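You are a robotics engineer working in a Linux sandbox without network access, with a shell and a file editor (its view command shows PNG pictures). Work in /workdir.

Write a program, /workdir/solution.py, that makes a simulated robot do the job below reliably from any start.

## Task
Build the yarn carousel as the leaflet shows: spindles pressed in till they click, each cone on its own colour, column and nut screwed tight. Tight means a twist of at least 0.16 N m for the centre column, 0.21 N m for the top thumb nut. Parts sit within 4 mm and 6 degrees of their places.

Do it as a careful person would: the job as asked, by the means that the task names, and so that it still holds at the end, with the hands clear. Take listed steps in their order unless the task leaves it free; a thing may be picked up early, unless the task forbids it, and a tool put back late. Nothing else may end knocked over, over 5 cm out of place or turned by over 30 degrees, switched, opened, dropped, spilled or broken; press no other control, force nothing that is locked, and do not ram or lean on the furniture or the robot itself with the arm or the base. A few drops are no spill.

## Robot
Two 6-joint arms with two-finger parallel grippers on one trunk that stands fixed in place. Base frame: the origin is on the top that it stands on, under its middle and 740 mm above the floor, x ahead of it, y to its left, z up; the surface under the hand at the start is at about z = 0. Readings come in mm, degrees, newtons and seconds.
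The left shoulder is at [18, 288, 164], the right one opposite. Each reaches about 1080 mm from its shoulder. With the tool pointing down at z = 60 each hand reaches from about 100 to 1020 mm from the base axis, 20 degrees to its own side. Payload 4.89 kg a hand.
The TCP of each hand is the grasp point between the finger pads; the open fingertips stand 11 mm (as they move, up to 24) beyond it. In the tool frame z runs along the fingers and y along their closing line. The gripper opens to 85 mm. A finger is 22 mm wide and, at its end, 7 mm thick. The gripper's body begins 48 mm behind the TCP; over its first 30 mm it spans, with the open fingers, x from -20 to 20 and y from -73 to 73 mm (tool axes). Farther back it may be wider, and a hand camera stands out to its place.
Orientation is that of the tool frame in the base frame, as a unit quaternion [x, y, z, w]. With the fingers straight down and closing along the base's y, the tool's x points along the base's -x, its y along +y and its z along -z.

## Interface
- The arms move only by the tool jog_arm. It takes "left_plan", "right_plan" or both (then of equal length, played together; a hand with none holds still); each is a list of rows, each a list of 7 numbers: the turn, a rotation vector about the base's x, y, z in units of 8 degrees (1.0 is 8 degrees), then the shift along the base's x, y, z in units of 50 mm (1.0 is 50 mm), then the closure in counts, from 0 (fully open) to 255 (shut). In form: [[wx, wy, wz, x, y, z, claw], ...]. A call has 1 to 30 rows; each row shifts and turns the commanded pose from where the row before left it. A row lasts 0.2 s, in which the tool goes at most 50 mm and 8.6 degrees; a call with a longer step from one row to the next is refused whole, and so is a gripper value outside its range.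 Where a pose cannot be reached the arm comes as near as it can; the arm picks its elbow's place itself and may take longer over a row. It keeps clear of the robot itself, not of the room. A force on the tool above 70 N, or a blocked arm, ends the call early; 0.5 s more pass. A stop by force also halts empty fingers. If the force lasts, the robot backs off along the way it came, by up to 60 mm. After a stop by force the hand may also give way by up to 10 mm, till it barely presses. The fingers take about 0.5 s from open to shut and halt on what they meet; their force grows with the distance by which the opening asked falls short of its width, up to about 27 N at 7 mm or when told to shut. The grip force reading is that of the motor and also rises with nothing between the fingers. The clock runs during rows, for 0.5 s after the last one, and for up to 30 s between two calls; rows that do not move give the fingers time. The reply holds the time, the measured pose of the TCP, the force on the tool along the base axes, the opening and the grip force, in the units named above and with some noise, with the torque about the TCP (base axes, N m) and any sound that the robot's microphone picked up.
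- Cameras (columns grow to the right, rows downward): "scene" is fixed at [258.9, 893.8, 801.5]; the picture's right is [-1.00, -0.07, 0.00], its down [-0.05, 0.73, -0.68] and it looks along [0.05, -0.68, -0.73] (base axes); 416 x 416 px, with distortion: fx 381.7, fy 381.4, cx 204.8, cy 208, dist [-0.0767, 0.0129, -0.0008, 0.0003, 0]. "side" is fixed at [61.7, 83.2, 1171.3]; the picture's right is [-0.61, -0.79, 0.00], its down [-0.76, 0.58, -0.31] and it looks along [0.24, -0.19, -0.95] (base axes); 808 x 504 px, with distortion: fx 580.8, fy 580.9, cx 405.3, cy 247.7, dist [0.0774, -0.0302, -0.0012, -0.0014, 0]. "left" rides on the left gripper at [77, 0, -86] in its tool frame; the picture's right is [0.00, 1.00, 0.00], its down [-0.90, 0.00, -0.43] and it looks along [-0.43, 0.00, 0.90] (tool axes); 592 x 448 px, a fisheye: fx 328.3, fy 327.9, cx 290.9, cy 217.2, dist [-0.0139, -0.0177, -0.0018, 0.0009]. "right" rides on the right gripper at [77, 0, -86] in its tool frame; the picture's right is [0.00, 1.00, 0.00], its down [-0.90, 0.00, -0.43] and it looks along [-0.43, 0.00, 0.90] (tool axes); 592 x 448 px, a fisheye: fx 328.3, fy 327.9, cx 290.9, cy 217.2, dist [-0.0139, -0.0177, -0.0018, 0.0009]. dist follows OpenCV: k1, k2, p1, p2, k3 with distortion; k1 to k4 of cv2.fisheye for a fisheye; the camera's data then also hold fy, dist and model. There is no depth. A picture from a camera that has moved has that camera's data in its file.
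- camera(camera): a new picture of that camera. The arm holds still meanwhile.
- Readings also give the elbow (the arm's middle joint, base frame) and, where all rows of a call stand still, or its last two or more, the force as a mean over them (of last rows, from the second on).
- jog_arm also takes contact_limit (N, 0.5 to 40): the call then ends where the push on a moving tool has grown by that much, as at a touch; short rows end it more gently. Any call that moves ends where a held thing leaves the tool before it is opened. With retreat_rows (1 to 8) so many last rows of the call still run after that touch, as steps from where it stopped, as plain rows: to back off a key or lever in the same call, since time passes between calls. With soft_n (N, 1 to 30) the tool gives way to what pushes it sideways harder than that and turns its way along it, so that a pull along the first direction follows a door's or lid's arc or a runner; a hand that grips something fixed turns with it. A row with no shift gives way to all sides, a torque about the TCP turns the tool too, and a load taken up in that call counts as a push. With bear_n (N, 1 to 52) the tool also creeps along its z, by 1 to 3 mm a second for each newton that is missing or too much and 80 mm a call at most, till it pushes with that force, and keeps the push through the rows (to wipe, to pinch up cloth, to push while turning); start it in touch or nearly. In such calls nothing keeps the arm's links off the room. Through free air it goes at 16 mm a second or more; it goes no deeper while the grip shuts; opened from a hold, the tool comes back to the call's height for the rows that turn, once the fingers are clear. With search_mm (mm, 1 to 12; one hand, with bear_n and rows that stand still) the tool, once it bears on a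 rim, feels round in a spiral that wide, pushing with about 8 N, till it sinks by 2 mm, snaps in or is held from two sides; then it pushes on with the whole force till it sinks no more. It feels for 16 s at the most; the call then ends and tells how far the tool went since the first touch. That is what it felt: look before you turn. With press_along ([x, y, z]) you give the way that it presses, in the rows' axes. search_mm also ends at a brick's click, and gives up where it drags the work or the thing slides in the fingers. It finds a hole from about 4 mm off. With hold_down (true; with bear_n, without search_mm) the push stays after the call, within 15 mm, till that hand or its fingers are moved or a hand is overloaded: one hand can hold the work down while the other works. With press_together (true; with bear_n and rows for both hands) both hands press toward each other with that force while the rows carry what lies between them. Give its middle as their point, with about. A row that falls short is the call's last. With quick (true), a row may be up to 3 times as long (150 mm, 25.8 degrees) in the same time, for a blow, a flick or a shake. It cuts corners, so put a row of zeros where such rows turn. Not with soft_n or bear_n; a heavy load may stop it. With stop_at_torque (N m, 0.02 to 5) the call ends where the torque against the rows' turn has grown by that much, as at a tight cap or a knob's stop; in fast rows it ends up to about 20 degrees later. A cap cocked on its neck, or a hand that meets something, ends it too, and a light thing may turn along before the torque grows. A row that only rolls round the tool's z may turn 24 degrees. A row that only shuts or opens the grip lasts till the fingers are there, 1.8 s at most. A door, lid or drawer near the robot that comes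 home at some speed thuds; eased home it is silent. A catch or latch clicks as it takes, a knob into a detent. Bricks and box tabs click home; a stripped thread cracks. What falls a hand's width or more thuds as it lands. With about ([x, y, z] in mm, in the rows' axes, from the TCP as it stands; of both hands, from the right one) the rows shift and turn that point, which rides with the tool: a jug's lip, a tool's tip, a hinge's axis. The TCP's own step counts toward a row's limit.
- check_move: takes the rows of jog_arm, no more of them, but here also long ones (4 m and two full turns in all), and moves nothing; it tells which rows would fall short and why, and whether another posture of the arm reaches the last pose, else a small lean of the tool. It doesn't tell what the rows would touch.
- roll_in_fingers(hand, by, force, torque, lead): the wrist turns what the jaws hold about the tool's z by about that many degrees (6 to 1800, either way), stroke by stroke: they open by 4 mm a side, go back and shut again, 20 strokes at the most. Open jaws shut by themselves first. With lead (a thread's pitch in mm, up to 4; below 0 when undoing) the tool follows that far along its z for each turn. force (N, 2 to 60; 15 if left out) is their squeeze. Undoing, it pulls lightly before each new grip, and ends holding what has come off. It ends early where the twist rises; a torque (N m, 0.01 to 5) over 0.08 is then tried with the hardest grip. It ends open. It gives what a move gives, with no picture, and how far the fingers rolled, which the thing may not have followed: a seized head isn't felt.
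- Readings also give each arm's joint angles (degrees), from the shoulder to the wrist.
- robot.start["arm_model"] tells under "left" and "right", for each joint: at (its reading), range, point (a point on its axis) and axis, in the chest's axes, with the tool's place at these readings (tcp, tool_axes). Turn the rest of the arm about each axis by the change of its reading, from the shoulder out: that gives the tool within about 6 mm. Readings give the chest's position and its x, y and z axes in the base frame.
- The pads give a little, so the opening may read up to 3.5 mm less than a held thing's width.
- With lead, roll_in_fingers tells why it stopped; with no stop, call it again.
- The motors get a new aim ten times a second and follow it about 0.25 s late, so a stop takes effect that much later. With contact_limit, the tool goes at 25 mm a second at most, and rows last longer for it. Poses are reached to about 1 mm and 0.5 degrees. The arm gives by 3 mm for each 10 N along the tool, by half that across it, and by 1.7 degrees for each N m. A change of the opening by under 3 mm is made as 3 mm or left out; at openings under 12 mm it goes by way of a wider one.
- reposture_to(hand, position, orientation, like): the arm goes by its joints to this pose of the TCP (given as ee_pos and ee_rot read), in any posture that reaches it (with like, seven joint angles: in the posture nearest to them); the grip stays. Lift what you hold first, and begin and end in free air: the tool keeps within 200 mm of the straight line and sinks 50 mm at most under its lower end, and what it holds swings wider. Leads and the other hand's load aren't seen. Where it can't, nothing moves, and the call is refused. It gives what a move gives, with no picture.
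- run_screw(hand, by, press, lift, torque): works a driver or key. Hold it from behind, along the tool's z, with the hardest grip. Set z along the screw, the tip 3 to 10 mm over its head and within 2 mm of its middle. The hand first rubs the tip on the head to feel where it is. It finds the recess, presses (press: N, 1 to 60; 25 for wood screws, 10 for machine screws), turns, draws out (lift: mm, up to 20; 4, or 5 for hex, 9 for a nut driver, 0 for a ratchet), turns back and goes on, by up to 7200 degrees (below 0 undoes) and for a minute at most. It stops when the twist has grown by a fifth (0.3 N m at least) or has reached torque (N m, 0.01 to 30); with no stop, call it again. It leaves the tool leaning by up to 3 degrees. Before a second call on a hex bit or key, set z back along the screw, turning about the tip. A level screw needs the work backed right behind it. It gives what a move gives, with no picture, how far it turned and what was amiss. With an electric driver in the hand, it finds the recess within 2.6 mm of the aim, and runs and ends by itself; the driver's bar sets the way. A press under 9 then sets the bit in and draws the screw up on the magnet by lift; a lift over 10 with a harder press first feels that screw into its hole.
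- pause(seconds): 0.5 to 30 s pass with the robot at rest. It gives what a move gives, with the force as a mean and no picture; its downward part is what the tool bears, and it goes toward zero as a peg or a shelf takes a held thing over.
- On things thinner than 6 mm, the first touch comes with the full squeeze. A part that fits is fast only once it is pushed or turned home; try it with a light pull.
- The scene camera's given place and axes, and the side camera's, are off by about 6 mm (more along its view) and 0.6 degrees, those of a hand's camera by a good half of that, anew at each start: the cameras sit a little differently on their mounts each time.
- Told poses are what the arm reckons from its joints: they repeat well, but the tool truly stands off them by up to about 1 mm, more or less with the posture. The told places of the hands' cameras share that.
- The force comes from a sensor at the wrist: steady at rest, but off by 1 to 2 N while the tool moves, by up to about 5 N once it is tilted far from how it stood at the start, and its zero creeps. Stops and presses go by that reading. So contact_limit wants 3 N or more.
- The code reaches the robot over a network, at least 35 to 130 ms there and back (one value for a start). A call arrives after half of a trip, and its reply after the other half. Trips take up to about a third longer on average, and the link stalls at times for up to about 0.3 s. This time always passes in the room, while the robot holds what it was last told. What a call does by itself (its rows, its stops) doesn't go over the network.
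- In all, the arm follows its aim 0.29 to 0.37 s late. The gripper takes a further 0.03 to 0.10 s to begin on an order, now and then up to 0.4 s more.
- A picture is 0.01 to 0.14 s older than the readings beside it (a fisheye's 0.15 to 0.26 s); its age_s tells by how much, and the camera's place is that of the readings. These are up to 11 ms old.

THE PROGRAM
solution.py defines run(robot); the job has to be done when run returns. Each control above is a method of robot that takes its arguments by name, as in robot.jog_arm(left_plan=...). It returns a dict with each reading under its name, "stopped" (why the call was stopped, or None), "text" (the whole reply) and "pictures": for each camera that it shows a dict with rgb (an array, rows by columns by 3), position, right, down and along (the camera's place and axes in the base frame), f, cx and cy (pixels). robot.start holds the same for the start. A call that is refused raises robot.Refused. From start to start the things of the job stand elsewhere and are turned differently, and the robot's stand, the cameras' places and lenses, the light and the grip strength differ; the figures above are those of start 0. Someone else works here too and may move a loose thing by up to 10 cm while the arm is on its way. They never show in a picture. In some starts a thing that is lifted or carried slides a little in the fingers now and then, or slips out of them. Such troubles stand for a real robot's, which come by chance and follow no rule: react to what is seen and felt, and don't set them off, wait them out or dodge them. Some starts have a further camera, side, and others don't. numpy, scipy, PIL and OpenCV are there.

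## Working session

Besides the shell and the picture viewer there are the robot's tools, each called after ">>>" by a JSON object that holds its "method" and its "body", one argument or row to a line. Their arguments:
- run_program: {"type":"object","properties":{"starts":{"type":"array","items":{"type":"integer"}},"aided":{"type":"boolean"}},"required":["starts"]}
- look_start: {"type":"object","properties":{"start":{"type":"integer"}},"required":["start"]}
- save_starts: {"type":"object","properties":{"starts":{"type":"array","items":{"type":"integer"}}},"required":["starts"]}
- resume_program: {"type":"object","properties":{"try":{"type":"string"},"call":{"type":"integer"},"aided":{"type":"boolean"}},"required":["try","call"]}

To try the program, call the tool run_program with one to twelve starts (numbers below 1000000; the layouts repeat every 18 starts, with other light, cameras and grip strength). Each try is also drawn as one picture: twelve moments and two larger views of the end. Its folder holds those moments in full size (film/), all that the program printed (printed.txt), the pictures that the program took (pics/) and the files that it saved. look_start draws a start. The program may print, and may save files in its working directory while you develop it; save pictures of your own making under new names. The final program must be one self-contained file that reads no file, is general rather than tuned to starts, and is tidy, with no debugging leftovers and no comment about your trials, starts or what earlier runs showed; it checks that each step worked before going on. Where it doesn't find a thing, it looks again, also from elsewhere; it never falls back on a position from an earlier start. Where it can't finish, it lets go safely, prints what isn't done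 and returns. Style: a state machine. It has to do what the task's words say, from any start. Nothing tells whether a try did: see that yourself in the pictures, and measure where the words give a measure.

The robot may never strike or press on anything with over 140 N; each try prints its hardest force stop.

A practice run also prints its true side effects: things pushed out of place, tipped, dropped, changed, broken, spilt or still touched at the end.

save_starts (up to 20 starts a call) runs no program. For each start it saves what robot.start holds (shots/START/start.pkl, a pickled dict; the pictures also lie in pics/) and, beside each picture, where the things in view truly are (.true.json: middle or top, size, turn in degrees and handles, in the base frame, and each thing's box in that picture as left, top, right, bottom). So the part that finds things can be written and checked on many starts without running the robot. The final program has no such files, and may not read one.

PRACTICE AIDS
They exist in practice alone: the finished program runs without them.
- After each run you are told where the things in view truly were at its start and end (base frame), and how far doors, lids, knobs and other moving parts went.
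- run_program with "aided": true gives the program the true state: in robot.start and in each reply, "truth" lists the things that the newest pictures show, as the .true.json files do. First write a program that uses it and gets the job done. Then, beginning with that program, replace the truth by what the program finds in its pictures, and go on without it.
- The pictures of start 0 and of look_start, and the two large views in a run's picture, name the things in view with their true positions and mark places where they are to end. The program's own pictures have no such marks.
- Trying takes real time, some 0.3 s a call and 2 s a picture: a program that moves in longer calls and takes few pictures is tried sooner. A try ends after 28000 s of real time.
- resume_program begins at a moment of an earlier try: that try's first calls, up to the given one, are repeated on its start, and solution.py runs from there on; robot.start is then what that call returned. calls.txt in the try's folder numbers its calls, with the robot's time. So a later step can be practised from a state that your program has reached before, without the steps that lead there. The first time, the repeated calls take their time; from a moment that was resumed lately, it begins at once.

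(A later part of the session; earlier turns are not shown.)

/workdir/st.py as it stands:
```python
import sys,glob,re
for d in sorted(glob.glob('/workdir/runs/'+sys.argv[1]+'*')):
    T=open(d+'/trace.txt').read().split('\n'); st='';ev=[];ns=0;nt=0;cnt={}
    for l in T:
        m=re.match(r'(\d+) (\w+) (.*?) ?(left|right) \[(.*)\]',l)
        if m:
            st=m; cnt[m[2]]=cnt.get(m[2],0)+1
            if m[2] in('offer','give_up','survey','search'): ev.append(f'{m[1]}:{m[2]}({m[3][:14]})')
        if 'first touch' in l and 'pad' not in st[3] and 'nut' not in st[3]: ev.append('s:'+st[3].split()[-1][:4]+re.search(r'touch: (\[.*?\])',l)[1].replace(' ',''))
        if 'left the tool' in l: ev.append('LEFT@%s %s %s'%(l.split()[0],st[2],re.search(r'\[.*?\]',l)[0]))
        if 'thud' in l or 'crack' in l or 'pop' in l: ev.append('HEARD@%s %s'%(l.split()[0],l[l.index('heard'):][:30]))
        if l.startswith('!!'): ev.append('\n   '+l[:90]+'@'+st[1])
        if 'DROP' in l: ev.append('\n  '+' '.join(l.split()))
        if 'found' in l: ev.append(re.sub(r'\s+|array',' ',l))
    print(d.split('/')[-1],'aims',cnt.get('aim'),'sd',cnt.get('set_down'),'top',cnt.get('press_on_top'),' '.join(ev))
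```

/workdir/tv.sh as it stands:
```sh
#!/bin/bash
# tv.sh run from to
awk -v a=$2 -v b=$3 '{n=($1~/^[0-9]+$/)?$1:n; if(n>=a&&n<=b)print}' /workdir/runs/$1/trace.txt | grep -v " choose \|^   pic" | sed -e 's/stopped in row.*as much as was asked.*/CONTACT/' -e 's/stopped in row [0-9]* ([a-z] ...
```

>>> {"method": "run_program", "body": {
  "starts": [115,133,103,98,106,110,93,95,96,99,100,101],
  "aided": false
}}

```text
start 115: the program ran to its end; ended at 1311 s after 592 calls; force stops 0; side effects: none; picture: runs/035_start115/film.png
truly, at the start (base frame, mm): iron foot middle [241.0, 76.0, 34.0], turned 5.0 degrees; thrust ring middle [485.0, 144.0, 4.0], turned 179.0 degrees; turntable middle [246.0, 490.0, 17.0], turned -5.0 degrees; yarn cone middle [81.0, -235.0, 32.0], turned 93.0 degrees; yarn cone middle [448.0, -12.0, 32.0], turned 56.0 degrees; yarn cone middle [115.0, -315.0, 32.0], turned -123.0 degrees; yarn cone middle [264.0, -347.0, 32.0], turned 15.0 degrees; yarn cone middle [289.0, -58.0, 32.0], turned -73.0 degrees; yarn cone middle [340.0, -241.0, 32.0], turned -177.0 degrees; yarn guide middle [462.0, 523.0, 8.0], turned 11.0 degrees; felt needle pad middle [214.0, -64.0, 8.0], turned -27.0 degrees; centre column middle [419.0, 391.0, 64.0], turned 4.0 degrees; cone spindle middle [418.0, -95.0, 56.0], turned -1.0 degrees; cone spindle middle [417.0, -137.0, 56.0], turned -1.0 degrees; cone spindle middle [416.0, -179.0, 56.0], turned -1.0 degrees; cone spindle middle [416.0, -221.0, 56.0], turned -1.0 degrees
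truly, at the end (base frame, mm): iron foot middle [240.0, 76.0, 34.0], turned 5.0 degrees; thrust ring middle [241.0, 76.0, 16.0], turned 148.0 degrees; turntable middle [241.0, 76.0, 37.0], turned -119.0 degrees; yarn cone middle [211.0, 22.0, 68.0], turned 29.0 degrees; yarn cone middle [274.0, 24.0, 68.0], turned 65.0 degrees; yarn cone middle [304.0, 78.0, 68.0], turned -125.0 degrees; yarn cone middle [271.0, 131.0, 68.0], turned 14.0 degrees; yarn cone middle [209.0, 129.0, 68.0], turned -25.0 degrees; yarn cone middle [178.0, 75.0, 68.0], turned -106.0 degrees; yarn guide middle [240.0, 76.0, 148.0], turned -122.0 degrees; felt needle pad middle [240.0, 76.0, 164.0], turned -8.0 degrees; centre column middle [240.0, 76.0, 119.0], turned -56.0 degrees; cone spindle middle [211.0, 22.0, 68.0], turned 18.0 degrees; cone spindle middle [273.0, 23.0, 68.0], turned 27.0 degrees; cone spindle middle [303.0, 78.0, 68.0], turned 38.0 degrees; cone spindle middle [270.0, 131.0, 68.0], turned -20.0 degrees
The carousel is built.

start 133: the program ran to its end; ended at 1348 s after 613 calls; force stops 0; side effects: none; picture: runs/035_start133/film.png
truly, at the start (base frame, mm): iron foot middle [241.0, 76.0, 34.0], turned 5.0 degrees; thrust ring middle [485.0, 144.0, 4.0], turned 179.0 degrees; turntable middle [246.0, 490.0, 17.0], turned -5.0 degrees; yarn cone middle [81.0, -235.0, 32.0], turned 93.0 degrees; yarn cone middle [448.0, -12.0, 32.0], turned 56.0 degrees; yarn cone middle [115.0, -315.0, 32.0], turned -123.0 degrees; yarn cone middle [264.0, -347.0, 32.0], turned 15.0 degrees; yarn cone middle [289.0, -58.0, 32.0], turned -73.0 degrees; yarn cone middle [340.0, -241.0, 32.0], turned -177.0 degrees; yarn guide middle [462.0, 523.0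, 8.0], turned 11.0 degrees; felt needle pad middle [214.0, -64.0, 8.0], turned -27.0 degrees; centre column middle [419.0, 391.0, 64.0], turned 4.0 degrees; cone spindle middle [418.0, -95.0, 56.0], turned -1.0 degrees; cone spindle middle [417.0, -137.0, 56.0], turned -1.0 degrees; cone spindle middle [416.0, -179.0, 56.0], turned -1.0 degrees; cone spindle middle [416.0, -221.0, 56.0], turned -1.0 degrees
truly, at the end (base frame, mm): iron foot middle [241.0, 76.0, 34.0], turned 5.0 degrees; thrust ring middle [241.0, 76.0, 16.0], turned 147.0 degrees; turntable middle [241.0, 76.0, 37.0], turned -90.0 degrees; yarn cone middle [241.0, 15.0, 68.0], turned 54.0 degrees; yarn cone middle [295.0, 46.0, 68.0], turned 76.0 degrees; yarn cone middle [296.0, 108.0, 68.0], turned -94.0 degrees; yarn cone middle [242.0, 138.0, 68.0], turned 35.0 degrees; yarn cone middle [188.0, 108.0, 68.0], turned -145.0 degrees; yarn cone middle [187.0, 46.0, 68.0], turned -76.0 degrees; yarn guide middle [242.0, 76.0, 148.0], turned 28.0 degrees; felt needle pad middle [241.0, 76.0, 164.0], turned -17.0 degrees; centre column middle [241.0, 76.0, 119.0], turned -56.0 degrees; cone spindle middle [241.0, 14.0, 68.0], turned 18.0 degrees; cone spindle middle [295.0, 45.0, 68.0], turned 29.0 degrees; cone spindle middle [295.0, 107.0, 68.0], turned 40.0 degrees; cone spindle middle [242.0, 138.0, 68.0], turned 41.0 degrees
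spindle on blue: the carousel is not seen
yarn guide: the hand was stopped
The carousel is built.

start 103: the program ran to its end; ended at 1331 s after 609 calls; force stops 1, the hardest at 70 N; side effects: none; picture: runs/035_start103/film.png
truly, at the start (base frame, mm): iron foot middle [361.0, -53.0, 34.0], turned 177.0 degrees; thrust ring middle [448.0, 310.0, 4.0], turned -169.0 degrees; turntable middle [198.0, 182.0, 17.0], turned -73.0 degrees; yarn cone middle [95.0, -185.0, 32.0], turned -133.0 degrees; yarn cone middle [345.0, -215.0, 32.0], turned 27.0 degrees; yarn cone middle [575.0, -353.0, 32.0], turned -93.0 degrees; yarn cone middle [398.0, -556.0, 32.0], turned 146.0 degrees; yarn cone middle [216.0, -215.0, 32.0], turned 46.0 degrees; yarn cone middle [91.0, -87.0, 32.0], turned 177.0 degrees; yarn guide middle [292.0, 435.0, 8.0], turned -90.0 degrees; felt needle pad middle [294.0, -420.0, 8.0], turned 80.0 degrees; centre column middle [466.0, 241.0, 64.0], turned -20.0 degrees; cone spindle middle [430.0, -179.0, 56.0], turned -4.0 degrees; cone spindle middle [427.0, -221.0, 56.0], turned -4.0 degrees; cone spindle middle [424.0, -263.0, 56.0], turned -4.0 degrees; cone spindle middle [421.0, -305.0, 56.0], turned -4.0 degrees
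truly, at the end (base frame, mm): iron foot middle [361.0, -53.0, 34.0], turned 177.0 degrees; thrust ring middle [361.0, -53.0, 16.0], turned 170.0 degrees; turntable middle [361.0, -52.0, 37.0], turned -85.0 degrees; yarn cone middle [367.0, -114.0, 68.0], turned -154.0 degrees; yarn cone middle [418.0, -78.0, 68.0], turned 56.0 degrees; yarn cone middle [412.0, -16.0, 68.0], turned -37.0 degrees; yarn cone middle [356.0, 10.0, 68.0], turned -156.0 degrees; yarn cone middle [305.0, -26.0, 68.0], turned 77.0 degrees; yarn cone middle [310.0, -88.0, 68.0], turned -132.0 degrees; yarn guide middle [361.0, -53.0, 148.0], turned 154.0 degrees; felt needle pad middle [361.0, -53.0, 164.0], turned 145.0 degrees; centre column middle [361.0, -53.0, 119.0], turned -61.0 degrees; cone spindle middle [367.0, -114.0, 68.0], turned -45.0 degrees; cone spindle middle [418.0, -78.0, 68.0], turned -46.0 degrees; cone spindle middle [412.0, -17.0, 68.0], turned -46.0 degrees; cone spindle middle [356.0, 9.0, 68.0], turned 128.0 degrees
yarn guide: the fingers shut at 0 mm
yarn guide: the fingers shut at 0 mm
The carousel is built.

start 98: the program ran to its end; ended at 1342 s after 597 calls; force stops 0; side effects: none; picture: runs/035_start98/film.png
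truly, at the start (base frame, mm): iron foot middle [384.0, 132.0, 34.0], turned 0.0 degrees; thrust ring middle [451.0, 308.0, 4.0], turned 7.0 degrees; turntable middle [122.0, 208.0, 17.0], turned -161.0 degrees; yarn cone middle [102.0, -203.0, 32.0], turned 29.0 degrees; yarn cone middle [245.0, 42.0, 32.0], turned 88.0 degrees; yarn cone middle [141.0, -292.0, 32.0], turned -108.0 degrees; yarn cone middle [247.0, -253.0, 32.0], turned 57.0 degrees; yarn cone middle [352.0, -177.0, 32.0], turned -20.0 degrees; yarn cone middle [375.0, -301.0, 32.0], turned 153.0 degrees; yarn guide middle [330.0, 603.0, 8.0], turned -116.0 degrees; felt needle pad middle [199.0, -95.0, 8.0], turned -28.0 degrees; centre column middle [502.0, 400.0, 64.0], turned -18.0 degrees; cone spindle middle [459.0, -59.0, 56.0], turned -5.0 degrees; cone spindle middle [455.0, -100.0, 56.0], turned -5.0 degrees; cone spindle middle [451.0, -142.0, 56.0], turned -5.0 degrees; cone spindle middle [448.0, -184.0, 56.0], turned -5.0 degrees
truly, at the end (base frame, mm): iron foot middle [384.0, 132.0, 34.0], turned 0.0 degrees; thrust ring middle [384.0, 132.0, 16.0], turned -24.0 degrees; turntable middle [384.0, 132.0, 37.0], turned -161.0 degrees; yarn cone middle [325.0, 113.0, 68.0], turned 60.0 degrees; yarn cone middle [372.0, 71.0, 68.0], turned 98.0 degrees; yarn cone middle [431.0, 91.0, 68.0], turned -139.0 degrees; yarn cone middle [443.0, 153.0, 68.0], turned 119.0 degrees; yarn cone middle [397.0, 194.0, 68.0], turned -40.0 degrees; yarn cone middle [338.0, 174.0, 68.0], turned -158.0 degrees; yarn guide middle [383.0, 132.0, 148.0], turned -160.0 degrees; felt needle pad middle [383.0, 133.0, 164.0], turned 16.0 degrees; centre column middle [384.0, 132.0, 119.0], turned -56.0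 degrees; cone spindle middle [325.0, 112.0, 68.0], turned 37.0 degrees; cone spindle middle [372.0, 71.0, 68.0], turned 35.0 degrees; cone spindle middle [430.0, 91.0, 68.0], turned 47.0 degrees; cone spindle middle [443.0, 152.0, 68.0], turned 44.0 degrees
The carousel is built.

start 106: the program ran to its end; ended at 1325 s after 590 calls; force stops 0; side effects: none; picture: runs/035_start106/film.png
truly, at the start (base frame, mm): iron foot middle [283.0, -107.0, 34.0], turned 0.0 degrees; thrust ring middle [332.0, 233.0, 4.0], turned 94.0 degrees; turntable middle [144.0, 117.0, 17.0], turned 2.0 degrees; yarn cone middle [218.0, -319.0, 32.0], turned -133.0 degrees; yarn cone middle [433.0, -130.0, 32.0], turned 78.0 degrees; yarn cone middle [302.0, -231.0, 32.0], turned -106.0 degrees; yarn cone middle [139.0, -538.0, 32.0], turned 27.0 degrees; yarn cone middle [310.0, -649.0, 32.0], turned -169.0 degrees; yarn cone middle [579.0, -379.0, 32.0], turned -16.0 degrees; yarn guide middle [447.0, 221.0, 8.0], turned 165.0 degrees; felt needle pad middle [338.0, -495.0, 8.0], turned 49.0 degrees; centre column middle [389.0, 84.0, 64.0], turned 4.0 degrees; cone spindle middle [435.0, -275.0, 56.0], turned 0.0 degrees; cone spindle middle [435.0, -317.0, 56.0], turned 0.0 degrees; cone spindle middle [435.0, -359.0, 56.0], turned 0.0 degrees; cone spindle middle [435.0, -401.0, 56.0], turned 0.0 degrees
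truly, at the end (base frame, mm): iron foot middle [313.0, -59.0, 34.0], turned -1.0 degrees; thrust ring middle [313.0, -58.0, 16.0], turned 65.0 degrees; turntable middle [313.0, -58.0, 37.0], turned 3.0 degrees; yarn cone middle [375.0, -56.0, 68.0], turned -81.0 degrees; yarn cone middle [342.0, -4.0, 68.0], turned 57.0 degrees; yarn cone middle [279.0, -7.0, 68.0], turned -86.0 degrees; yarn cone middle [251.0, -62.0, 68.0], turned 168.0 degrees; yarn cone middle [285.0, -114.0, 68.0], turned -128.0 degrees; yarn cone middle [347.0, -111.0, 68.0], turned -15.0 degrees; yarn guide middle [313.0, -58.0, 148.0], turned 122.0 degrees; felt needle pad middle [313.0, -59.0, 164.0], turned 129.0 degrees; centre column middle [313.0, -59.0, 119.0], turned -5.0 degrees; cone spindle middle [375.0, -55.0, 68.0], turned -41.0 degrees; cone spindle middle [341.0, -3.0, 68.0], turned 111.0 degrees; cone spindle middle [279.0, -6.0, 68.0], turned 123.0 degrees; cone spindle middle [251.0, -62.0, 68.0], turned 114.0 degrees
The carousel is built.

start 110: the program ran to its end; ended at 1354 s after 605 calls; force stops 0; side effects: none; picture: runs/035_start110/film.png
truly, at the start (base frame, mm): iron foot middle [245.0, -48.0, 34.0], turned -1.0 degrees; thrust ring middle [236.0, 394.0, 4.0], turned -135.0 degrees; turntable middle [130.0, 216.0, 17.0], turned -18.0 degrees; yarn cone middle [418.0, -382.0, 32.0], turned 172.0 degrees; yarn cone middle [389.0, -71.0, 32.0], turned 33.0 degrees; yarn cone middle [384.0, -155.0, 32.0], turned 49.0 degrees; yarn cone middle [88.0, -125.0, 32.0], turned 123.0 degrees; yarn cone middle [237.0, -330.0, 32.0], turned 22.0 degrees; yarn cone middle [521.0, -253.0, 32.0], turned 19.0 degrees; yarn guide middle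 [471.0, 367.0, 8.0], turned -20.0 degrees; felt needle pad middle [495.0, -403.0, 8.0], turned -46.0 degrees; centre column middle [385.0, 218.0, 64.0], turned 31.0 degrees; cone spindle middle [340.0, -232.0, 56.0], turned -5.0 degrees; cone spindle middle [336.0, -274.0, 56.0], turned -5.0 degrees; cone spindle middle [333.0, -316.0, 56.0], turned -5.0 degrees; cone spindle middle [330.0, -358.0, 56.0], turned -5.0 degrees
truly, at the end (base frame, mm): iron foot middle [245.0, -47.0, 34.0], turned -1.0 degrees; thrust ring middle [245.0, -48.0, 16.0], turned 135.0 degrees; turntable middle [245.0, -47.0, 37.0], turned -38.0 degrees; yarn cone middle [294.0, -84.0, 68.0], turned -140.0 degrees; yarn cone middle [302.0, -23.0, 68.0], turned 90.0 degrees; yarn cone middle [254.0, 14.0, 68.0], turned 29.0 degrees; yarn cone middle [195.0, -9.0, 68.0], turned 115.0 degrees; yarn cone middle [187.0, -71.0, 68.0], turned 113.0 degrees; yarn cone middle [237.0, -108.0, 68.0], turned 19.0 degrees; yarn guide middle [244.0, -48.0, 148.0], turned -38.0 degrees; felt needle pad middle [244.0, -47.0, 164.0], turned 10.0 degrees; centre column middle [245.0, -47.0, 119.0], turned -8.0 degrees; cone spindle middle [294.0, -85.0, 68.0], turned -43.0 degrees; cone spindle middle [302.0, -23.0, 68.0], turned -38.0 degrees; cone spindle middle [253.0, 14.0, 68.0], turned 116.0 degrees; cone spindle middle [196.0, -9.0, 68.0], turned 116.0 degrees
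The carousel is built.

start 93: the program ran to its end; ended at 1261 s after 552 calls; force stops 0; side effects: none; picture: runs/035_start93/film.png
truly, at the start (base frame, mm): iron foot middle [175.0, -12.0, 34.0], turned -90.0 degrees; thrust ring middle [310.0, 390.0, 4.0], turned -75.0 degrees; turntable middle [256.0, 184.0, 17.0], turned 4.0 degrees; yarn cone middle [259.0, -131.0, 32.0], turned 88.0 degrees; yarn cone middle [441.0, 29.0, 32.0], turned 27.0 degrees; yarn cone middle [349.0, -446.0, 32.0], turned -91.0 degrees; yarn cone middle [320.0, 18.0, 32.0], turned 30.0 degrees; yarn cone middle [610.0, -340.0, 32.0], turned 127.0 degrees; yarn cone middle [178.0, -208.0, 32.0], turned 134.0 degrees; yarn guide middle [536.0, 401.0, 8.0], turned -62.0 degrees; felt needle pad middle [531.0, -258.0, 8.0], turned 9.0 degrees; centre column middle [435.0, 186.0, 64.0], turned -28.0 degrees; cone spindle middle [452.0, -97.0, 56.0], turned -10.0 degrees; cone spindle middle [445.0, -139.0, 56.0], turned -10.0 degrees; cone spindle middle [437.0, -180.0, 56.0], turned -10.0 degrees; cone spindle middle [430.0, -221.0, 56.0], turned -10.0 degrees
truly, at the end (base frame, mm): iron foot middle [175.0, -12.0, 34.0], turned -90.0 degrees; turntable middle [175.0, -11.0, 37.0], turned -27.0 degrees; yarn cone middle [231.0, -40.0, 68.0], turned 107.0 degrees; yarn cone middle [228.0, 22.0, 68.0], turned 99.0 degrees; yarn cone middle [172.0, 50.0, 68.0], turned -51.0 degrees; yarn cone middle [120.0, 17.0, 68.0], turned 21.0 degrees; yarn cone middle [124.0, -45.0, 68.0], turned -113.0 degrees; yarn cone middle [179.0, -73.0, 68.0], turned 115.0 degrees; yarn guide middle [175.0, -12.0, 148.0], turned -146.0 degrees; felt needle pad middle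 [175.0, -12.0, 164.0], turned 58.0 degrees; centre column middle [175.0, -12.0, 119.0], turned -68.0 degrees; cone spindle middle [231.0, -40.0, 68.0], turned -23.0 degrees; cone spindle middle [227.0, 22.0, 68.0], turned -21.0 degrees; cone spindle middle [172.0, 50.0, 68.0], turned -11.0 degrees; cone spindle middle [120.0, 17.0, 68.0], turned 130.0 degrees; cone spindle middle [123.0, -45.0, 68.0], turned 12.0 degrees
The carousel is built.

start 95: the program ran to its end; ended at 1293 s after 541 calls; force stops 0; side effects: none; picture: runs/035_start95/film.png
truly, at the start (base frame, mm): iron foot middle [190.0, -47.0, 34.0], turned 176.0 degrees; thrust ring middle [449.0, 24.0, 4.0], turned 118.0 degrees; turntable middle [199.0, 221.0, 17.0], turned 171.0 degrees; yarn cone middle [192.0, -400.0, 32.0], turned -78.0 degrees; yarn cone middle [518.0, -415.0, 32.0], turned 12.0 degrees; yarn cone middle [548.0, -324.0, 32.0], turned 52.0 degrees; yarn cone middle [254.0, -293.0, 32.0], turned 16.0 degrees; yarn cone middle [163.0, -563.0, 32.0], turned -108.0 degrees; yarn cone middle [251.0, -177.0, 32.0], turned -112.0 degrees; yarn guide middle [415.0, 325.0, 8.0], turned 177.0 degrees; felt needle pad middle [368.0, -445.0, 8.0], turned -31.0 degrees; centre column middle [412.0, 214.0, 64.0], turned 18.0 degrees; cone spindle middle [428.0, -79.0, 56.0], turned -8.0 degrees; cone spindle middle [422.0, -121.0, 56.0], turned -8.0 degrees; cone spindle middle [416.0, -162.0, 56.0], turned -8.0 degrees; cone spindle middle [410.0, -204.0, 56.0], turned -8.0 degrees
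truly, at the end (base frame, mm): iron foot middle [190.0, -47.0, 34.0], turned 176.0 degrees; thrust ring middle [190.0, -47.0, 16.0], turned 100.0 degrees; turntable middle [191.0, -47.0, 37.0], turned 132.0 degrees; yarn cone middle [149.0, 0.0, 68.0], turned -53.0 degrees; yarn cone middle [129.0, -59.0, 68.0], turned 127.0 degrees; yarn cone middle [172.0, -105.0, 68.0], turned 35.0 degrees; yarn cone middle [233.0, -93.0, 68.0], turned 47.0 degrees; yarn cone middle [251.0, -33.0, 68.0], turned 25.0 degrees; yarn cone middle [210.0, 13.0, 68.0], turned 177.0 degrees; yarn guide middle [190.0, -47.0, 148.0], turned 12.0 degrees; felt needle pad middle [190.0, -47.0, 164.0], turned 50.0 degrees; centre column middle [190.0, -47.0, 119.0], turned -22.0 degrees; cone spindle middle [149.0, -1.0, 68.0], turned 4.0 degrees; cone spindle middle [130.0, -60.0, 68.0], turned -5.0 degrees; cone spindle middle [171.0, -106.0, 68.0], turned -15.0 degrees; cone spindle middle [232.0, -93.0, 68.0], turned -26.0 degrees
yarn guide: the carry was cut short
The carousel is built.

start 96: the program ran to its end; ended at 1266 s after 554 calls; force stops 1, the hardest at 70 N; side effects: none; picture: runs/035_start96/film.png
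truly, at the start (base frame, mm): iron foot middle [248.0, 45.0, 34.0], turned 179.0 degrees; thrust ring middle [487.0, 407.0, 4.0], turned -131.0 degrees; turntable middle [306.0, 284.0, 17.0], turned 16.0 degrees; yarn cone middle [345.0, -116.0, 32.0], turned -33.0 degrees; yarn cone middle [532.0, -316.0, 32.0], turned 80.0 degrees; yarn cone middle [463.0, -336.0, 32.0], turned 117.0 degrees; yarn cone middle [292.0, -406.0, 32.0], turned 12.0 degrees; yarn cone middle [346.0, -248.0, 32.0], turned 79.0 degrees; yarn cone middle [117.0, -194.0, 32.0], turned -119.0 degrees; yarn guide middle [212.0, 501.0, 8.0], turned 99.0 degrees; felt needle pad middle [463.0, -456.0, 8.0], turned -107.0 degrees; centre column middle [461.0, 279.0, 64.0], turned 5.0 degrees; cone spindle middle [442.0, -63.0, 56.0], turned -2.0 degrees; cone spindle middle [441.0, -105.0, 56.0], turned -2.0 degrees; cone spindle middle [439.0, -146.0, 56.0], turned -2.0 degrees; cone spindle middle [437.0, -188.0, 56.0], turned -2.0 degrees
truly, at the end (base frame, mm): iron foot middle [248.0, 45.0, 34.0], turned 179.0 degrees; thrust ring middle [248.0, 46.0, 16.0], turned 168.0 degrees; turntable middle [247.0, 46.0, 37.0], turned -35.0 degrees; yarn cone middle [298.0, 10.0, 68.0], turned -69.0 degrees; yarn cone middle [303.0, 72.0, 68.0], turned 165.0 degrees; yarn cone middle [254.0, 107.0, 68.0], turned 142.0 degrees; yarn cone middle [196.0, 82.0, 68.0], turned 110.0 degrees; yarn cone middle [191.0, 20.0, 68.0], turned 168.0 degrees; yarn cone middle [242.0, -16.0, 68.0], turned -159.0 degrees; yarn guide middle [248.0, 45.0, 148.0], turned -35.0 degrees; felt needle pad middle [248.0, 45.0, 164.0], turned -21.0 degrees; centre column middle [248.0, 45.0, 119.0], turned -35.0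 degrees; cone spindle middle [298.0, 10.0, 68.0], turned 30.0 degrees; cone spindle middle [304.0, 72.0, 68.0], turned 35.0 degrees; cone spindle middle [253.0, 107.0, 68.0], turned 26.0 degrees; cone spindle middle [197.0, 82.0, 68.0], turned 15.0 degrees
yarn guide: the fingers shut at 0 mm
The carousel is built.

start 99: the program ran to its end; ended at 1239 s after 530 calls; force stops 0; side effects: none; picture: runs/035_start99/film.png
truly, at the start (base frame, mm): iron foot middle [361.0, 57.0, 34.0], turned -95.0 degrees; thrust ring middle [250.0, 552.0, 4.0], turned 5.0 degrees; turntable middle [276.0, 290.0, 17.0], turned 51.0 degrees; yarn cone middle [222.0, 78.0, 32.0], turned -4.0 degrees; yarn cone middle [255.0, -74.0, 32.0], turned -9.0 degrees; yarn cone middle [268.0, -307.0, 32.0], turned 44.0 degrees; yarn cone middle [572.0, -308.0, 32.0], turned 166.0 degrees; yarn cone middle [319.0, -404.0, 32.0], turned -133.0 degrees; yarn cone middle [50.0, -204.0, 32.0], turned -156.0 degrees; yarn guide middle [527.0, 471.0, 8.0], turned -43.0 degrees; felt needle pad middle [313.0, -182.0, 8.0], turned -171.0 degrees; centre column middle [435.0, 205.0, 64.0], turned -19.0 degrees; cone spindle middle [400.0, -107.0, 56.0], turned 3.0 degrees; cone spindle middle [402.0, -149.0, 56.0], turned 3.0 degrees; cone spindle middle [405.0, -191.0, 56.0], turned 3.0 degrees; cone spindle middle [407.0, -233.0, 56.0], turned 3.0 degrees
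truly, at the end (base frame, mm): iron foot middle [361.0, 57.0, 34.0], turned -95.0 degrees; thrust ring middle [361.0, 57.0, 16.0], turned -107.0 degrees; turntable middle [361.0, 58.0, 37.0], turned 22.0 degrees; yarn cone middle [418.0, 80.0, 68.0], turned -5.0 degrees; yarn cone middle [370.0, 119.0, 68.0], turned 22.0 degrees; yarn cone middle [311.0, 96.0, 68.0], turned 93.0 degrees; yarn cone middle [304.0, 35.0, 68.0], turned -32.0 degrees; yarn cone middle [353.0, -4.0, 68.0], turned -105.0 degrees; yarn cone middle [410.0, 20.0, 68.0], turned -166.0 degrees; yarn guide middle [360.0, 57.0, 148.0], turned -96.0 degrees; felt needle pad middle [361.0, 57.0, 164.0], turned -140.0 degrees; centre column middle [361.0, 57.0, 119.0], turned -40.0 degrees; cone spindle middle [418.0, 81.0, 68.0], turned 46.0 degrees; cone spindle middle [369.0, 119.0, 68.0], turned 58.0 degrees; cone spindle middle [312.0, 96.0, 68.0], turned 87.0 degrees; cone spindle middle [303.0, 34.0, 68.0], turned -13.0 degrees
spindle on yellow: the carousel is not seen
The carousel is built.

start 100: the program ran to its end; ended at 1350 s after 718 calls; force stops 0; side effects: none; picture: runs/035_start100/film.png
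truly, at the start (base frame, mm): iron foot middle [282.0, 83.0, 34.0], turned 0.0 degrees; thrust ring middle [453.0, 102.0, 4.0], turned 109.0 degrees; turntable middle [238.0, 307.0, 17.0], turned 161.0 degrees; yarn cone middle [106.0, 28.0, 32.0], turned -39.0 degrees; yarn cone middle [253.0, -211.0, 32.0], turned 121.0 degrees; yarn cone middle [560.0, -273.0, 32.0], turned 65.0 degrees; yarn cone middle [522.0, -169.0, 32.0], turned 123.0 degrees; yarn cone middle [111.0, -111.0, 32.0], turned -80.0 degrees; yarn cone middle [328.0, -104.0, 32.0], turned 37.0 degrees; yarn guide middle [468.0, 466.0, 8.0], turned -41.0 degrees; felt needle pad middle [249.0, -449.0, 8.0], turned -21.0 degrees; centre column middle [438.0, 327.0, 64.0], turned 4.0 degrees; cone spindle middle [414.0, -59.0, 56.0], turned 5.0 degrees; cone spindle middle [418.0, -101.0, 56.0], turned 5.0 degrees; cone spindle middle [422.0, -143.0, 56.0], turned 5.0 degrees; cone spindle middle [426.0, -185.0, 56.0], turned 5.0 degrees
truly, at the end (base frame, mm): iron foot middle [282.0, 84.0, 34.0], turned 0.0 degrees; thrust ring middle [282.0, 83.0, 16.0], turned 105.0 degrees; turntable middle [282.0, 84.0, 37.0], turned 90.0 degrees; yarn cone middle [283.0, 145.0, 68.0], turned -32.0 degrees; yarn cone middle [229.0, 115.0, 68.0], turned 164.0 degrees; yarn cone middle [229.0, 54.0, 68.0], turned 158.0 degrees; yarn cone middle [282.0, 22.0, 68.0], turned 114.0 degrees; yarn cone middle [335.0, 53.0, 68.0], turned -90.0 degrees; yarn cone middle [336.0, 115.0, 68.0], turned 126.0 degrees; yarn guide middle [265.0, 117.0, 115.0], turned -153.0 degrees; felt needle pad middle [249.0, -449.0, 8.0], turned -21.0 degrees; centre column middle [282.0, 84.0, 119.0], turned -35.0 degrees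; cone spindle middle [283.0, 146.0, 68.0], turned 53.0 degrees; cone spindle middle [229.0, 115.0, 68.0], turned 42.0 degrees; cone spindle middle [228.0, 53.0, 68.0], turned 44.0 degrees; cone spindle middle [282.0, 22.0, 68.0], turned 38.0 degrees
turntable: it is not between the fingers
yarn guide: the carry was cut short
yarn guide: it is not seen
yarn guide: it is not seen
yarn guide: it is not seen
yarn guide: it is not seen
Not done: yarn guide, felt pad, thumb nut

start 101: the program ran to its end; ended at 1416 s after 657 calls; force stops 0; side effects: none; picture: runs/035_start101/film.png
truly, at the start (base frame, mm): iron foot middle [324.0, -91.0, 34.0], turned 1.0 degrees; thrust ring middle [207.0, 265.0, 4.0], turned -124.0 degrees; turntable middle [155.0, 102.0, 17.0], turned 4.0 degrees; yarn cone middle [608.0, -434.0, 32.0], turned -158.0 degrees; yarn cone middle [276.0, -256.0, 32.0], turned -85.0 degrees; yarn cone middle [186.0, -345.0, 32.0], turned -27.0 degrees; yarn cone middle [190.0, -117.0, 32.0], turned -141.0 degrees; yarn cone middle [166.0, -241.0, 32.0], turned -176.0 degrees; yarn cone middle [297.0, -640.0, 32.0], turned 52.0 degrees; yarn guide middle [339.0, 214.0, 8.0], turned 170.0 degrees; felt needle pad middle [254.0, -506.0, 8.0], turned -11.0 degrees; centre column middle [412.0, 101.0, 64.0], turned 38.0 degrees; cone spindle middle [435.0, -275.0, 56.0], turned 0.0 degrees; cone spindle middle [435.0, -317.0, 56.0], turned 0.0 degrees; cone spindle middle [435.0, -359.0, 56.0], turned 0.0 degrees; cone spindle middle [435.0, -401.0, 56.0], turned 0.0 degrees
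truly, at the end (base frame, mm): iron foot middle [323.0, -91.0, 34.0], turned 1.0 degrees; turntable middle [323.0, -91.0, 37.0], turned 3.0 degrees; yarn cone middle [386.0, -88.0, 68.0], turned -78.0 degrees; yarn cone middle [352.0, -35.0, 68.0], turned -126.0 degrees; yarn cone middle [290.0, -38.0, 68.0], turned -4.0 degrees; yarn cone middle [262.0, -94.0, 68.0], turned -119.0 degrees; yarn cone middle [295.0, -146.0, 68.0], turned 145.0 degrees; yarn cone middle [357.0, -143.0, 68.0], turned 148.0 degrees; yarn guide middle [323.0, -91.0, 148.0], turned 122.0 degrees; felt needle pad middle [323.0, -91.0, 164.0], turned 89.0 degrees; centre column middle [323.0, -91.0, 119.0], turned 28.0 degrees; cone spindle middle [385.0, -88.0, 68.0], turned -36.0 degrees; cone spindle middle [352.0, -36.0, 68.0], turned 113.0 degrees; cone spindle middle [290.0, -39.0, 68.0], turned 115.0 degrees; cone spindle middle [261.0, -94.0, 68.0], turned 115.0 degrees; cone spindle middle [295.0, -146.0, 68.0], turned 103.0 degrees
The carousel is built.
```

```bash
cd /workdir; python3 st.py 035 | cut -c1-260; for r in 103 96; do n=$(grep -n "turn_spokes" runs/035_start$r/trace.txt | head -1 | cut -d: -f1); sed -n "$((n-12)),$((n+40))p" runs/035_start$r/trace.txt | grep -v "choose\|pic" | cut -c1-200; echo; done
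```

```text
035_start100 aims 21 sd 3 top 6 s:ring[-1.1,0.4,-39.8] 
   !! turntable: it is not between the fingers@132 LEFT@496 carry [282.1, 84.3, 243.0] 
   !! yarn guide: the carry was cut short@494 498:search(yarn guide) 
   !! yarn guide: it is not seen@498  found None 515:survey(yarn guide) 564:search(yarn guide) 
   !! yarn guide: it is not seen@564  found None 582:survey(yarn guide) 631:search(yarn guide) 
   !! yarn guide: it is not seen@631  found None 649:survey(yarn guide) 698:search(yarn guide) 
   !! yarn guide: it is not seen@698  found None 716:survey(yarn guide) 716:give_up(yarn guide) 
   !! Not done: yarn guide, felt pad, thumb nut@718
035_start101 aims 23 sd 4 top 6 s:ring[-0.5,0.4,-40.2] s:turn[-1.1,0.4,0.0] 
   !! The carousel is built.@657
035_start103 aims 24 sd 2 top 6 
   !! yarn guide: the fingers shut at 0 mm@482 LEFT@498 take [287.3, 438.0, 41.4] 
   !! yarn guide: the fingers shut at 0 mm@494 
   !! The carousel is built.@609
035_start106 aims 22 sd 3 top 6 s:ring[0.1,1.0,0.0] 
   !! The carousel is built.@590
035_start110 aims 23 sd 4 top 6 s:turn[0.7,0.7,-0.1] 
   !! The carousel is built.@605
035_start115 aims 23 sd 4 top 6 s:turn[-1.1,0.6,-0.4] s:colu[-0.8,1.0,-6.9] s:guid[0.0,1.6,-0.4] 
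   !! The carousel is built.@592
035_start133 aims 24 sd 4 top 6 
   !! spindle on blue: the carousel is not seen@241 LEFT@525 take [461.6, 523.4, 63.3] 
   !! yarn guide: the hand was stopped@519 527:search(yarn guide)  found ( ([460.9, 524.6, 0. ]),  ([ 0., 0., 100.])) 
   !! The carousel is built.@613
035_start93 aims 20 sd 2 top 7 HEARD@410 heard: pop 
   !! The carousel is built.@552
035_start95 aims 21 sd 2 top 6 LEFT@455 carry [415.3, 324.8, 171.0] HEARD@455 heard: thud / stopped in row 6 
   !! yarn guide: the carry was cut short@453 457:search(yarn guide)  found ( ([416.1, 309.1, 0. ]),  ([ 0., 0., 100.])) s:guid[-0.5,-0.8,0.0] 
   !! The carousel is built.@541
035_start96 aims 24 sd 3 top 6 s:turn[-0.5,0.7,-18.7] s:colu[0.7,-1.5,-6.4] 
   !! yarn guide: the fingers shut at 0 mm@442 
   !! The carousel is built.@554
035_start98 aims 23 sd 4 top 6 s:turn[-1.0,0.5,-22.7] 
   !! The carousel is built.@597
035_start99 aims 21 sd 2 top 6 
   !! spindle on yellow: the carousel is not seen@187 
   !! The carousel is built.@530
528 carry yarn guide left [360.2 399.8  63.1  30.    0. ]
530 align yarn guide left [361.4 -52.7 241.2 -90.6   0. ]
      held [ 0.1  0.1 33.2] 0.0 under 207.9 op 38.7
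531 insert yarn guide left [361.4 -52.7 241.2 -90.6   0. ]
      535 left 1016.5 [361.2, -52.2, 209.8] F [1.1, -0.4, -0.2] op 38.7 [5.0] 
      held [ 0.1  0.1 33.2] 0.0 under 176.6 op 38.7
535 slide_home yarn guide left [361.3 -52.  209.6 -90.6   0. ]
      536 left 1019.2 [361.2, -52.5, 179.0] F [0.6, -0.6, -0.3] op 38.7 [9.0] 
      537 left 1021.9 [361.2, -52.8, 173.3] F [0.3, 0.1, 0.9] op 38.5 [5.0] stopped in row 10 (left hand): the force on the tool changed by as much as was asked; the commanded pose now lies on the row
      held [ 0.1  0.1 33.2] 0.0 under 140.1 op 38.5
537 release yarn guide left [361.2 -52.8 173.3 -90.6   0.4]
539 turn_spokes yarn guide left [361.2 -52.9 200.  -90.6  -0.1]
      541 left 1028.6 [361.0, -52.1, 172.9] F [0.6, -0.5, 0.4] op 52.4 [8.0] 
      543 left 1032.2 [360.9, -52.2, 173.1] F [0.6, -0.5, 0.3] op 38.5 [8.0] 
543 release yarn guide left [361.4 -52.6 173.1 -95.3   0. ]
545 turn_spokes yarn guide left [360.9 -52.2 200.  -95.4   0.2]
546 verify yarn guide left [360.9 -52.2 200.  -95.4   0.2]
547 approach felt pad left [360.9 -52.2 200.  -95.4   0.2]
551 aim felt pad right [ 305.1 -425.4   61.5  -30.   -15. ]
552 take felt pad right [ 305.1 -425.4   61.5  -30.   -15. ]
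      554 right 1049.4 [297.5, -420.4, 26.6] F [-0.3, -0.1, -0.1] op 63.6 [8.0] 
      557 right 1054.0 [297.3, -420.8, 56.3] F [-0.7, -0.4, -0.7] op 41.6 [12.0] 
      held [-2.4 -0.  26.9] -14.9 under 29.7 op 41.6
557 carry felt pad right [ 297.2 -421.3   56.8  -30.   -15. ]
557 set_down felt pad right [ 297.2 -421.3   56.8  -30.   -15. ]
      561 right 1059.1 [343.9, -502.6, 33.9] F [-0.6, -0.1, 0.3] op 41.6 [6.0] 
      562 right 1061.6 [343.9, -502.5, 26.4] F [-0.9, -0.1, 0.7] op 41.6 [4.0] stopped in row 10 (right hand): the force on the tool changed by as much as was asked; the commanded pose now lies on the
564 approach felt pad right [ 343.8 -502.5   60.   -39.8  -15.1]
566 aim felt pad right [ 340.  -500.    62.2  -45.     0. ]
567 take felt pad right [ 340.  -500.    62.2  -45.     0. ]
      569 right 1072.4 [340.4, -499.2, 24.8] F [-0.1, -0.2, 0.4] op 63.1 [8.0] 
      572 right 1077.0 [340.1, -499.0, 54.5] F [-0.4, -0.6, -0.4] op 42.5 [12.0] 
      held [ 0.2 -0.  24.8] 0.1 under 29.7 op 42.5
572 carry felt pad right [ 340.4 -499.1   54.7  -45.     0. ]
574 align felt pad right [361.4 -52.4 232.8  34.7   0.1]
      held [ 0.1  0.2 24.8] 0.1 under 208.3 op 42.5
575 insert felt pad right [361.4 -52.4 232.8  34.7   0.1]
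      579 right 1088.8 [361.0, -51.9, 207.7] F [-0.5, -1.1, 0.9] op 42.5 [5.0] stopped in row 10 (right hand): the force on the tool changed by as much as was asked; the commanded pose now lies on the
      580 right 1096.8 [360.2, -53.1, 181.5] F [0.0, -0.9, 0.9] op 42.5 [6.0, 4.0, [0, 0, -1]] the right tool went since the first touch: [-0.9, -1.2, -26.3] / stopped in row 10 (right hand): it sank 
      held [ 0.1  0.2 24.8] 0.1 under 156.7 op 42.5
580 slide_home felt pad right [360.2 -53.1 181.5  34.3   0.1]

476 carry yarn guide left [340.1 501.   63.1  45.    0. ]
478 align yarn guide left [248.1  46.4 241.1 -72.3  -0.4]
      held [ 0.   0.4 33.3] -0.4 under 207.6 op 38.4
479 insert yarn guide left [248.1  46.4 241.1 -72.3  -0.4]
      483 left 961.7 [247.9, 45.8, 209.5] F [-0.5, -2.5, 2.1] op 38.4 [5.0] 
      held [ 0.   0.4 33.3] -0.4 under 176.2 op 38.4
483 slide_home yarn guide left [248.4  47.3 209.3 -72.3  -0.4]
      484 left 964.4 [247.8, 45.7, 178.2] F [-1.0, -2.6, 1.4] op 38.4 [9.0] 
      485 left 966.7 [247.9, 45.4, 173.0] F [-0.6, -0.2, 1.5] op 38.4 [5.0] stopped in row 9 (left hand): the force on the tool changed by as much as was asked; the commanded pose now lies on the row'
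      held [ 0.   0.4 33.3] -0.4 under 139.7 op 38.4
485 release yarn guide left [247.9  45.4 173.  -72.3  -0.4]
487 turn_spokes yarn guide left [247.8  46.4 200.  -72.3  -0.4]
488 verify yarn guide left [247.8  46.4 200.  -72.3  -0.4]
489 approach felt pad left [247.8  46.4 200.  -72.3  -0.4]
493 aim felt pad right [ 462.2 -455.2   62.2  -30.     0. ]
494 take felt pad right [ 462.2 -455.2   62.2  -30.     0. ]
      496 right 983.8 [461.5, -454.8, 25.1] F [0.2, -0.4, -0.1] op 63.7 [8.0] 
      499 right 988.6 [461.2, -454.7, 54.7] F [0.4, 0.0, -0.7] op 41.9 [12.0] 
      held [-0.4 -0.  25.1] 0.4 under 29.6 op 41.9
499 carry felt pad right [ 461.6 -455.6   54.7  -30.     0. ]
501 align felt pad right [247.7  45.9 233.1  50.    0.4]
      held [-0.4 -0.  25.1] 0.4 under 207.7 op 41.9
502 insert felt pad right [247.7  45.9 233.1  50.    0.4]
      506 right 1001.5 [246.7, 45.4, 207.4] F [0.5, -1.1, 0.1] op 41.9 [5.0] stopped in row 11 (right hand): the force on the tool changed by as much as was asked; the commanded pose now lies on the r
      507 right 1005.1 [247.0, 44.5, 196.3] F [-0.1, -0.9, 0.7] op 41.9 [6.0, 4.0, [0, 0, -1]] the right tool went since the first touch: [0.2, -0.9, -10.8] / stopped in row 10 (right hand): it sank a
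      held [-0.4 -0.  25.1] 0.4 under 171.2 op 41.9
507 slide_home felt pad right [247.   44.5 196.3  49.7   1. ]
      508 right 1006.8 [247.2, 44.3, 185.7] F [0.2, -0.4, 0.0] op 41.6 [9.0] 
      509 right 1008.9 [247.1, 44.4, 182.9] F [0.1, -1.0, 0.0] op 41.9 [5.0] stopped in row 7 (right hand): the force on the tool changed by as much as was asked; the commanded pose now lies on the ro
      held [-0.4 -0.  25.1] 0.4 under 157.8 op 41.9
509 release felt pad right [247.1  44.4 182.9  49.7   1. ]
511 verify felt pad right [247.1  44.4 216.   49.7   1. ]
512 approach thumb nut right [247.1  44.4 216.   49.7   1. ]
514 aim thumb nut right [ 235.9 -297.5   72.5   15.   -15. ]
515 take thumb nut right [ 235.9 -297.5   72.5   15.   -15. ]
      517 right 1023.2 [224.2, -299.5, 29.1] F [0.9, -0.9, -0.3] op 52.5 [8.0] 
      520 right 1027.8 [224.2, -299.9, 58.8] F [1.0, -0.7, -0.6] op 31.4 [12.0] 
      held [-2.9 -0.  29.3] -14.9 under 29.7 op 31.4
520 carry thumb nut right [ 224.1 -300.3   58.3   15.   -15. ]
520 set_down thumb nut right [ 224.1 -300.3   58.3   15.   -15. ]
      524 right 1032.5 [284.4, -219.3, 37.9] F [0.5, -1.0, 0.0] op 31.4 [6.0] 
```

```bash
cd /workdir && n=$(grep -n "approach yarn guide" runs/035_start100/trace.txt | head -1 | cut -d: -f1); sed -n "$n,\$p" runs/035_start100/trace.txt | grep -v "choose\|   pic" | cut -c1-200 | head -50; grep -A6 -B6 "carousel is not seen" runs/035_start133/trace.txt runs/035_start99/trace.txt -h | cut -c1-160
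```

```text
485 approach yarn guide left [282.3  83.7 227.  -55.5   0.7]
487 aim yarn guide left [467.3 466.7  62.6  30.    0. ]
488 take yarn guide left [467.3 466.7  62.6  30.    0. ]
      490 left 988.9 [467.1, 467.2, 33.9] F [-0.4, -0.3, 0.2] op 60.4 [8.0] 
      494 left 993.6 [467.1, 466.9, 63.9] F [-0.4, 0.0, -0.7] op 38.0 [12.0] 
      held [ 0.6 -0.  34.1] 0.1 under 29.8 op 38.0
494 carry yarn guide left [467.  466.5  63.1  30.    0. ]
      496 left 999.6 [282.1, 84.3, 243.0] F [-0.7, 0.2, -0.1] op 0.0 [] stopped in row 27 (left hand): the held thing left the tool; the commanded pose is now the measured one
!! yarn guide: the carry was cut short
496 recover yarn guide left [282.1  84.3 243.  -78.   -0.1]
498 search yarn guide left [282.1  84.2 293.  -78.   -0.1]
!! yarn guide: it is not seen
      found None
      cpu 7
513 recover yarn guide left [ 296.4   57.7  172.3 -242.    10. ]
515 survey yarn guide left [ 300.5   49.5  221.5 -242.2    9.9]
      cpu 7
564 search yarn guide left [ 300.2   60.5  172.3 -233.    10. ]
!! yarn guide: it is not seen
      found None
      cpu 6
580 recover yarn guide left [ 300.8   60.5  172.3 -233.    10. ]
582 survey yarn guide left [ 305.4   53.6  221.9 -233.    10.2]
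      cpu 6
631 search yarn guide left [ 292.4   56.1  172.3 -251.    10. ]
!! yarn guide: it is not seen
      found None
      cpu 7
647 recover yarn guide left [ 292.3   56.1  172.3 -251.    10. ]
649 survey yarn guide left [ 295.1   48.   220.9 -251.3   10. ]
      cpu 6
698 search yarn guide left [ 296.6   58.   172.3 -242.    10. ]
!! yarn guide: it is not seen
      found None
      cpu 5
714 recover yarn guide left [ 296.7   58.   172.3 -242.    10. ]
716 survey yarn guide left [ 300.1   49.7  221.2 -242.1   10.2]
716 give_up yarn guide left [ 300.1   49.7  221.2 -242.1   10.2]
716 withdraw yarn guide left [ 300.1   49.7  221.2 -242.1   10.2]
718 report yarn guide left [427.3 518.3 400.   15.    0. ]
!! Not done: yarn guide, felt pad, thumb nut
   pic 45
      239 left 423.4 [414.2, -262.5, 122.6] F [-0.3, 0.0, -1.1] op 12.2 [12.0] 
      held [ 0.   0.  80.7] -0.1 under 41.9 op 12.2
239 carry spindle on blue left [ 415.  -262.3  123.7  -75.     0. ]
241 align spindle on blue left [187.1 108.1 141.7 -45.   -0.1]
   pic 46
!! spindle on blue: the carousel is not seen
      held [-0.   0.3 80.7] -0.1 under 60.2 op 12.2
242 recover spindle on blue left [187.1 108.1 141.7 -45.   -0.1]
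242 carry spindle on blue left [186.5 107.7 140.9 -44.9  -0.4]
244 align spindle on blue left [187.  107.9 141.7  -4.9  -0.1]
   pic 47
      held [-0.1  0.2 80.6] -0.1 under 60.2 op 12.2
--
   pic 38
      185 left 322.3 [404.8, -189.9, 123.3] F [0.2, -0.1, 0.7] op 11.5 [12.0] 
      held [-0.9  0.  81.5] -0.8 under 41.8 op 11.5
185 carry spindle on yellow left [ 406.2 -189.   125.1  -75.     0. ]
187 align spindle on yellow left [311.   96.5 141.1 -35.3  -1.5]
   pic 39
!! spindle on yellow: the carousel is not seen
      held [-1.   0.4 81.5] -0.8 under 59.6 op 11.5
188 recover spindle on yellow left [311.   96.5 141.1 -35.3  -1.5]
188 carry spindle on yellow left [311.   96.5 141.1 -35.3  -1.5]
190 align spindle on yellow left [312.9  97.6 142.5   5.   -0.8]
   pic 40
      held [-1.   0.4 81.4] -0.8 under 61.3 op 11.5
```

```bash
cd /workdir && ./tv.sh 035_start103 476 520 230 | head -50; echo; ./tv.sh 035_start96 438 470 230 | head -30
```

```text
 476 left 933.1 [361.0, -52.5, 143.4] F [0.8, -0.4, 0.6] op 41.6 [1440, 20, 0.3, 1.25] fingers rolled: 0.0 / strokes: 2 / stopped: the twist at the wrist rose to the torque asked for
476 release centre column left [361. -52.5 143.4 -57.5 0.4]
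478 verify centre column left [361. -52.5 227. -57.5 0.4]
479 approach yarn guide left [361. -52.5 227. -57.5 0.4]
481 aim yarn guide left [298.8 441.1 61.9 45. -15. ]
482 take yarn guide left [298.8 441.1 61.9 45. -15. ]
 484 left 947.0 [294.5, 436.4, 35.1] F [1.0, -1.1, 0.5] op 60.5 [8.0] 
 486 left 948.4 [295.9, 436.8, 41.6] F [1.5, -1.4, 3.3] op 0.0 [] : the force on the tool passed its limit at 70 N (the readings are from after the stop); the commanded pose is now the mea
!! yarn guide: the fingers shut at 0 mm
486 recover yarn guide left [295.9 436.8 41.6 45.1 -14.7]
488 approach yarn guide left [304.8 445.8 90. 45.1 -14.7]
490 aim yarn guide left [301.3 437.4 61.9 15. -15. ]
491 approach yarn guide left [301.3 437.4 61.9 15. -15. ]
493 aim yarn guide left [292.2 438.8 61.9 15. -15. ]
494 take yarn guide left [292.2 438.8 61.9 15. -15. ]
 496 left 961.0 [285.2, 436.8, 34.9] F [1.1, -0.6, 0.6] op 60.5 [8.0] 
 498 left 962.5 [287.3, 438.0, 41.4] F [0.3, -1.3, 4.7] op 0.0 [] : the held thing left the tool; the commanded pose is now the measured one
!! yarn guide: the fingers shut at 0 mm
498 recover yarn guide left [287.3 438. 41.4 15.1 -14.7]
500 approach yarn guide left [299.6 441.3 89.8 15.1 -14.7]
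502 aim yarn guide left [286. 444.4 61.9 75. -15. ]
503 approach yarn guide left [286. 444.4 61.9 75. -15. ]
505 aim yarn guide left [288.1 433.3 61.9 75. -15. ]
506 take yarn guide left [288.1 433.3 61.9 75. -15. ]
 508 left 976.2 [286.1, 426.9, 34.1] F [0.3, -1.0, 0.3] op 61.2 [8.0] 
 512 left 980.9 [285.9, 426.8, 63.8] F [-0.4, -0.9, -0.6] op 39.6 [12.0] 
 held [-7.4 -0. 33.4] -15.0 under 29.6 op 39.6
512 carry yarn guide left [286.2 426.6 65.2 75. -15. ]
512 set_down yarn guide left [286.2 426.6 65.2 75. -15. ]
 516 left 985.5 [360.9, 401.7, 41.5] F [0.2, -0.7, -0.3] op 39.6 [6.0] 
 517 left 987.9 [360.8, 402.1, 34.6] F [0.2, -1.1, 0.6] op 39.6 [4.0] CONTACT
519 approach yarn guide left [360.8 402. 60. 49.3 -15. ]

438 verify centre column left [247.5 45.3 227. -68. 0.6]
439 approach yarn guide left [247.5 45.3 227. -68. 0.6]
441 aim yarn guide left [221.5 503.2 61.9 15. -15. ]
442 take yarn guide left [221.5 503.2 61.9 15. -15. ]
 444 left 903.2 [214.3, 501.0, 34.8] F [0.3, -0.5, 1.0] op 60.5 [8.0] 
 446 left 905.1 [215.4, 502.9, 41.6] F [-0.4, 0.0, 2.2] op 0.0 [] : the force on the tool passed its limit at 70 N (the readings are from after the stop); the commanded pose is now the mea
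!! yarn guide: the fingers shut at 0 mm
446 recover yarn guide left [215.4 502.9 41.6 14.9 -15. ]
448 approach yarn guide left [227.9 506.2 89.9 14.9 -15. ]
450 aim yarn guide left [221.7 515.6 59.6 60. -30. ]
451 approach yarn guide left [221.7 515.6 59.6 60. -30. ]
453 aim yarn guide left [230.2 489.8 59.6 45. -30. ]
454 take yarn guide left [230.2 489.8 59.6 45. -30. ]
 456 left 919.3 [221.3, 480.0, 35.5] F [-0.7, 0.0, 0.9] op 60.8 [8.0] 
 460 left 924.7 [221.0, 479.9, 65.6] F [-0.7, -0.4, -0.3] op 38.4 [12.0] 
 held [-13.8 0. 33.3] -29.9 under 29.9 op 38.4
460 carry yarn guide left [220.5 480.3 65.6 45. -30. ]
460 set_down yarn guide left [220.5 480.3 65.6 45. -30. ]
 464 left 929.3 [344.7, 502.0, 43.5] F [0.0, 0.0, 1.0] op 38.4 [6.0] 
 465 left 932.0 [345.0, 502.1, 35.7] F [-0.6, -0.4, 1.2] op 38.4 [4.0] CONTACT
467 approach yarn guide left [345. 502.1 60. 17.7 -29.5]
469 aim yarn guide left [340. 500. 62.6 45. 0. ]
470 take yarn guide left [340. 500. 62.6 45. 0. ]
```

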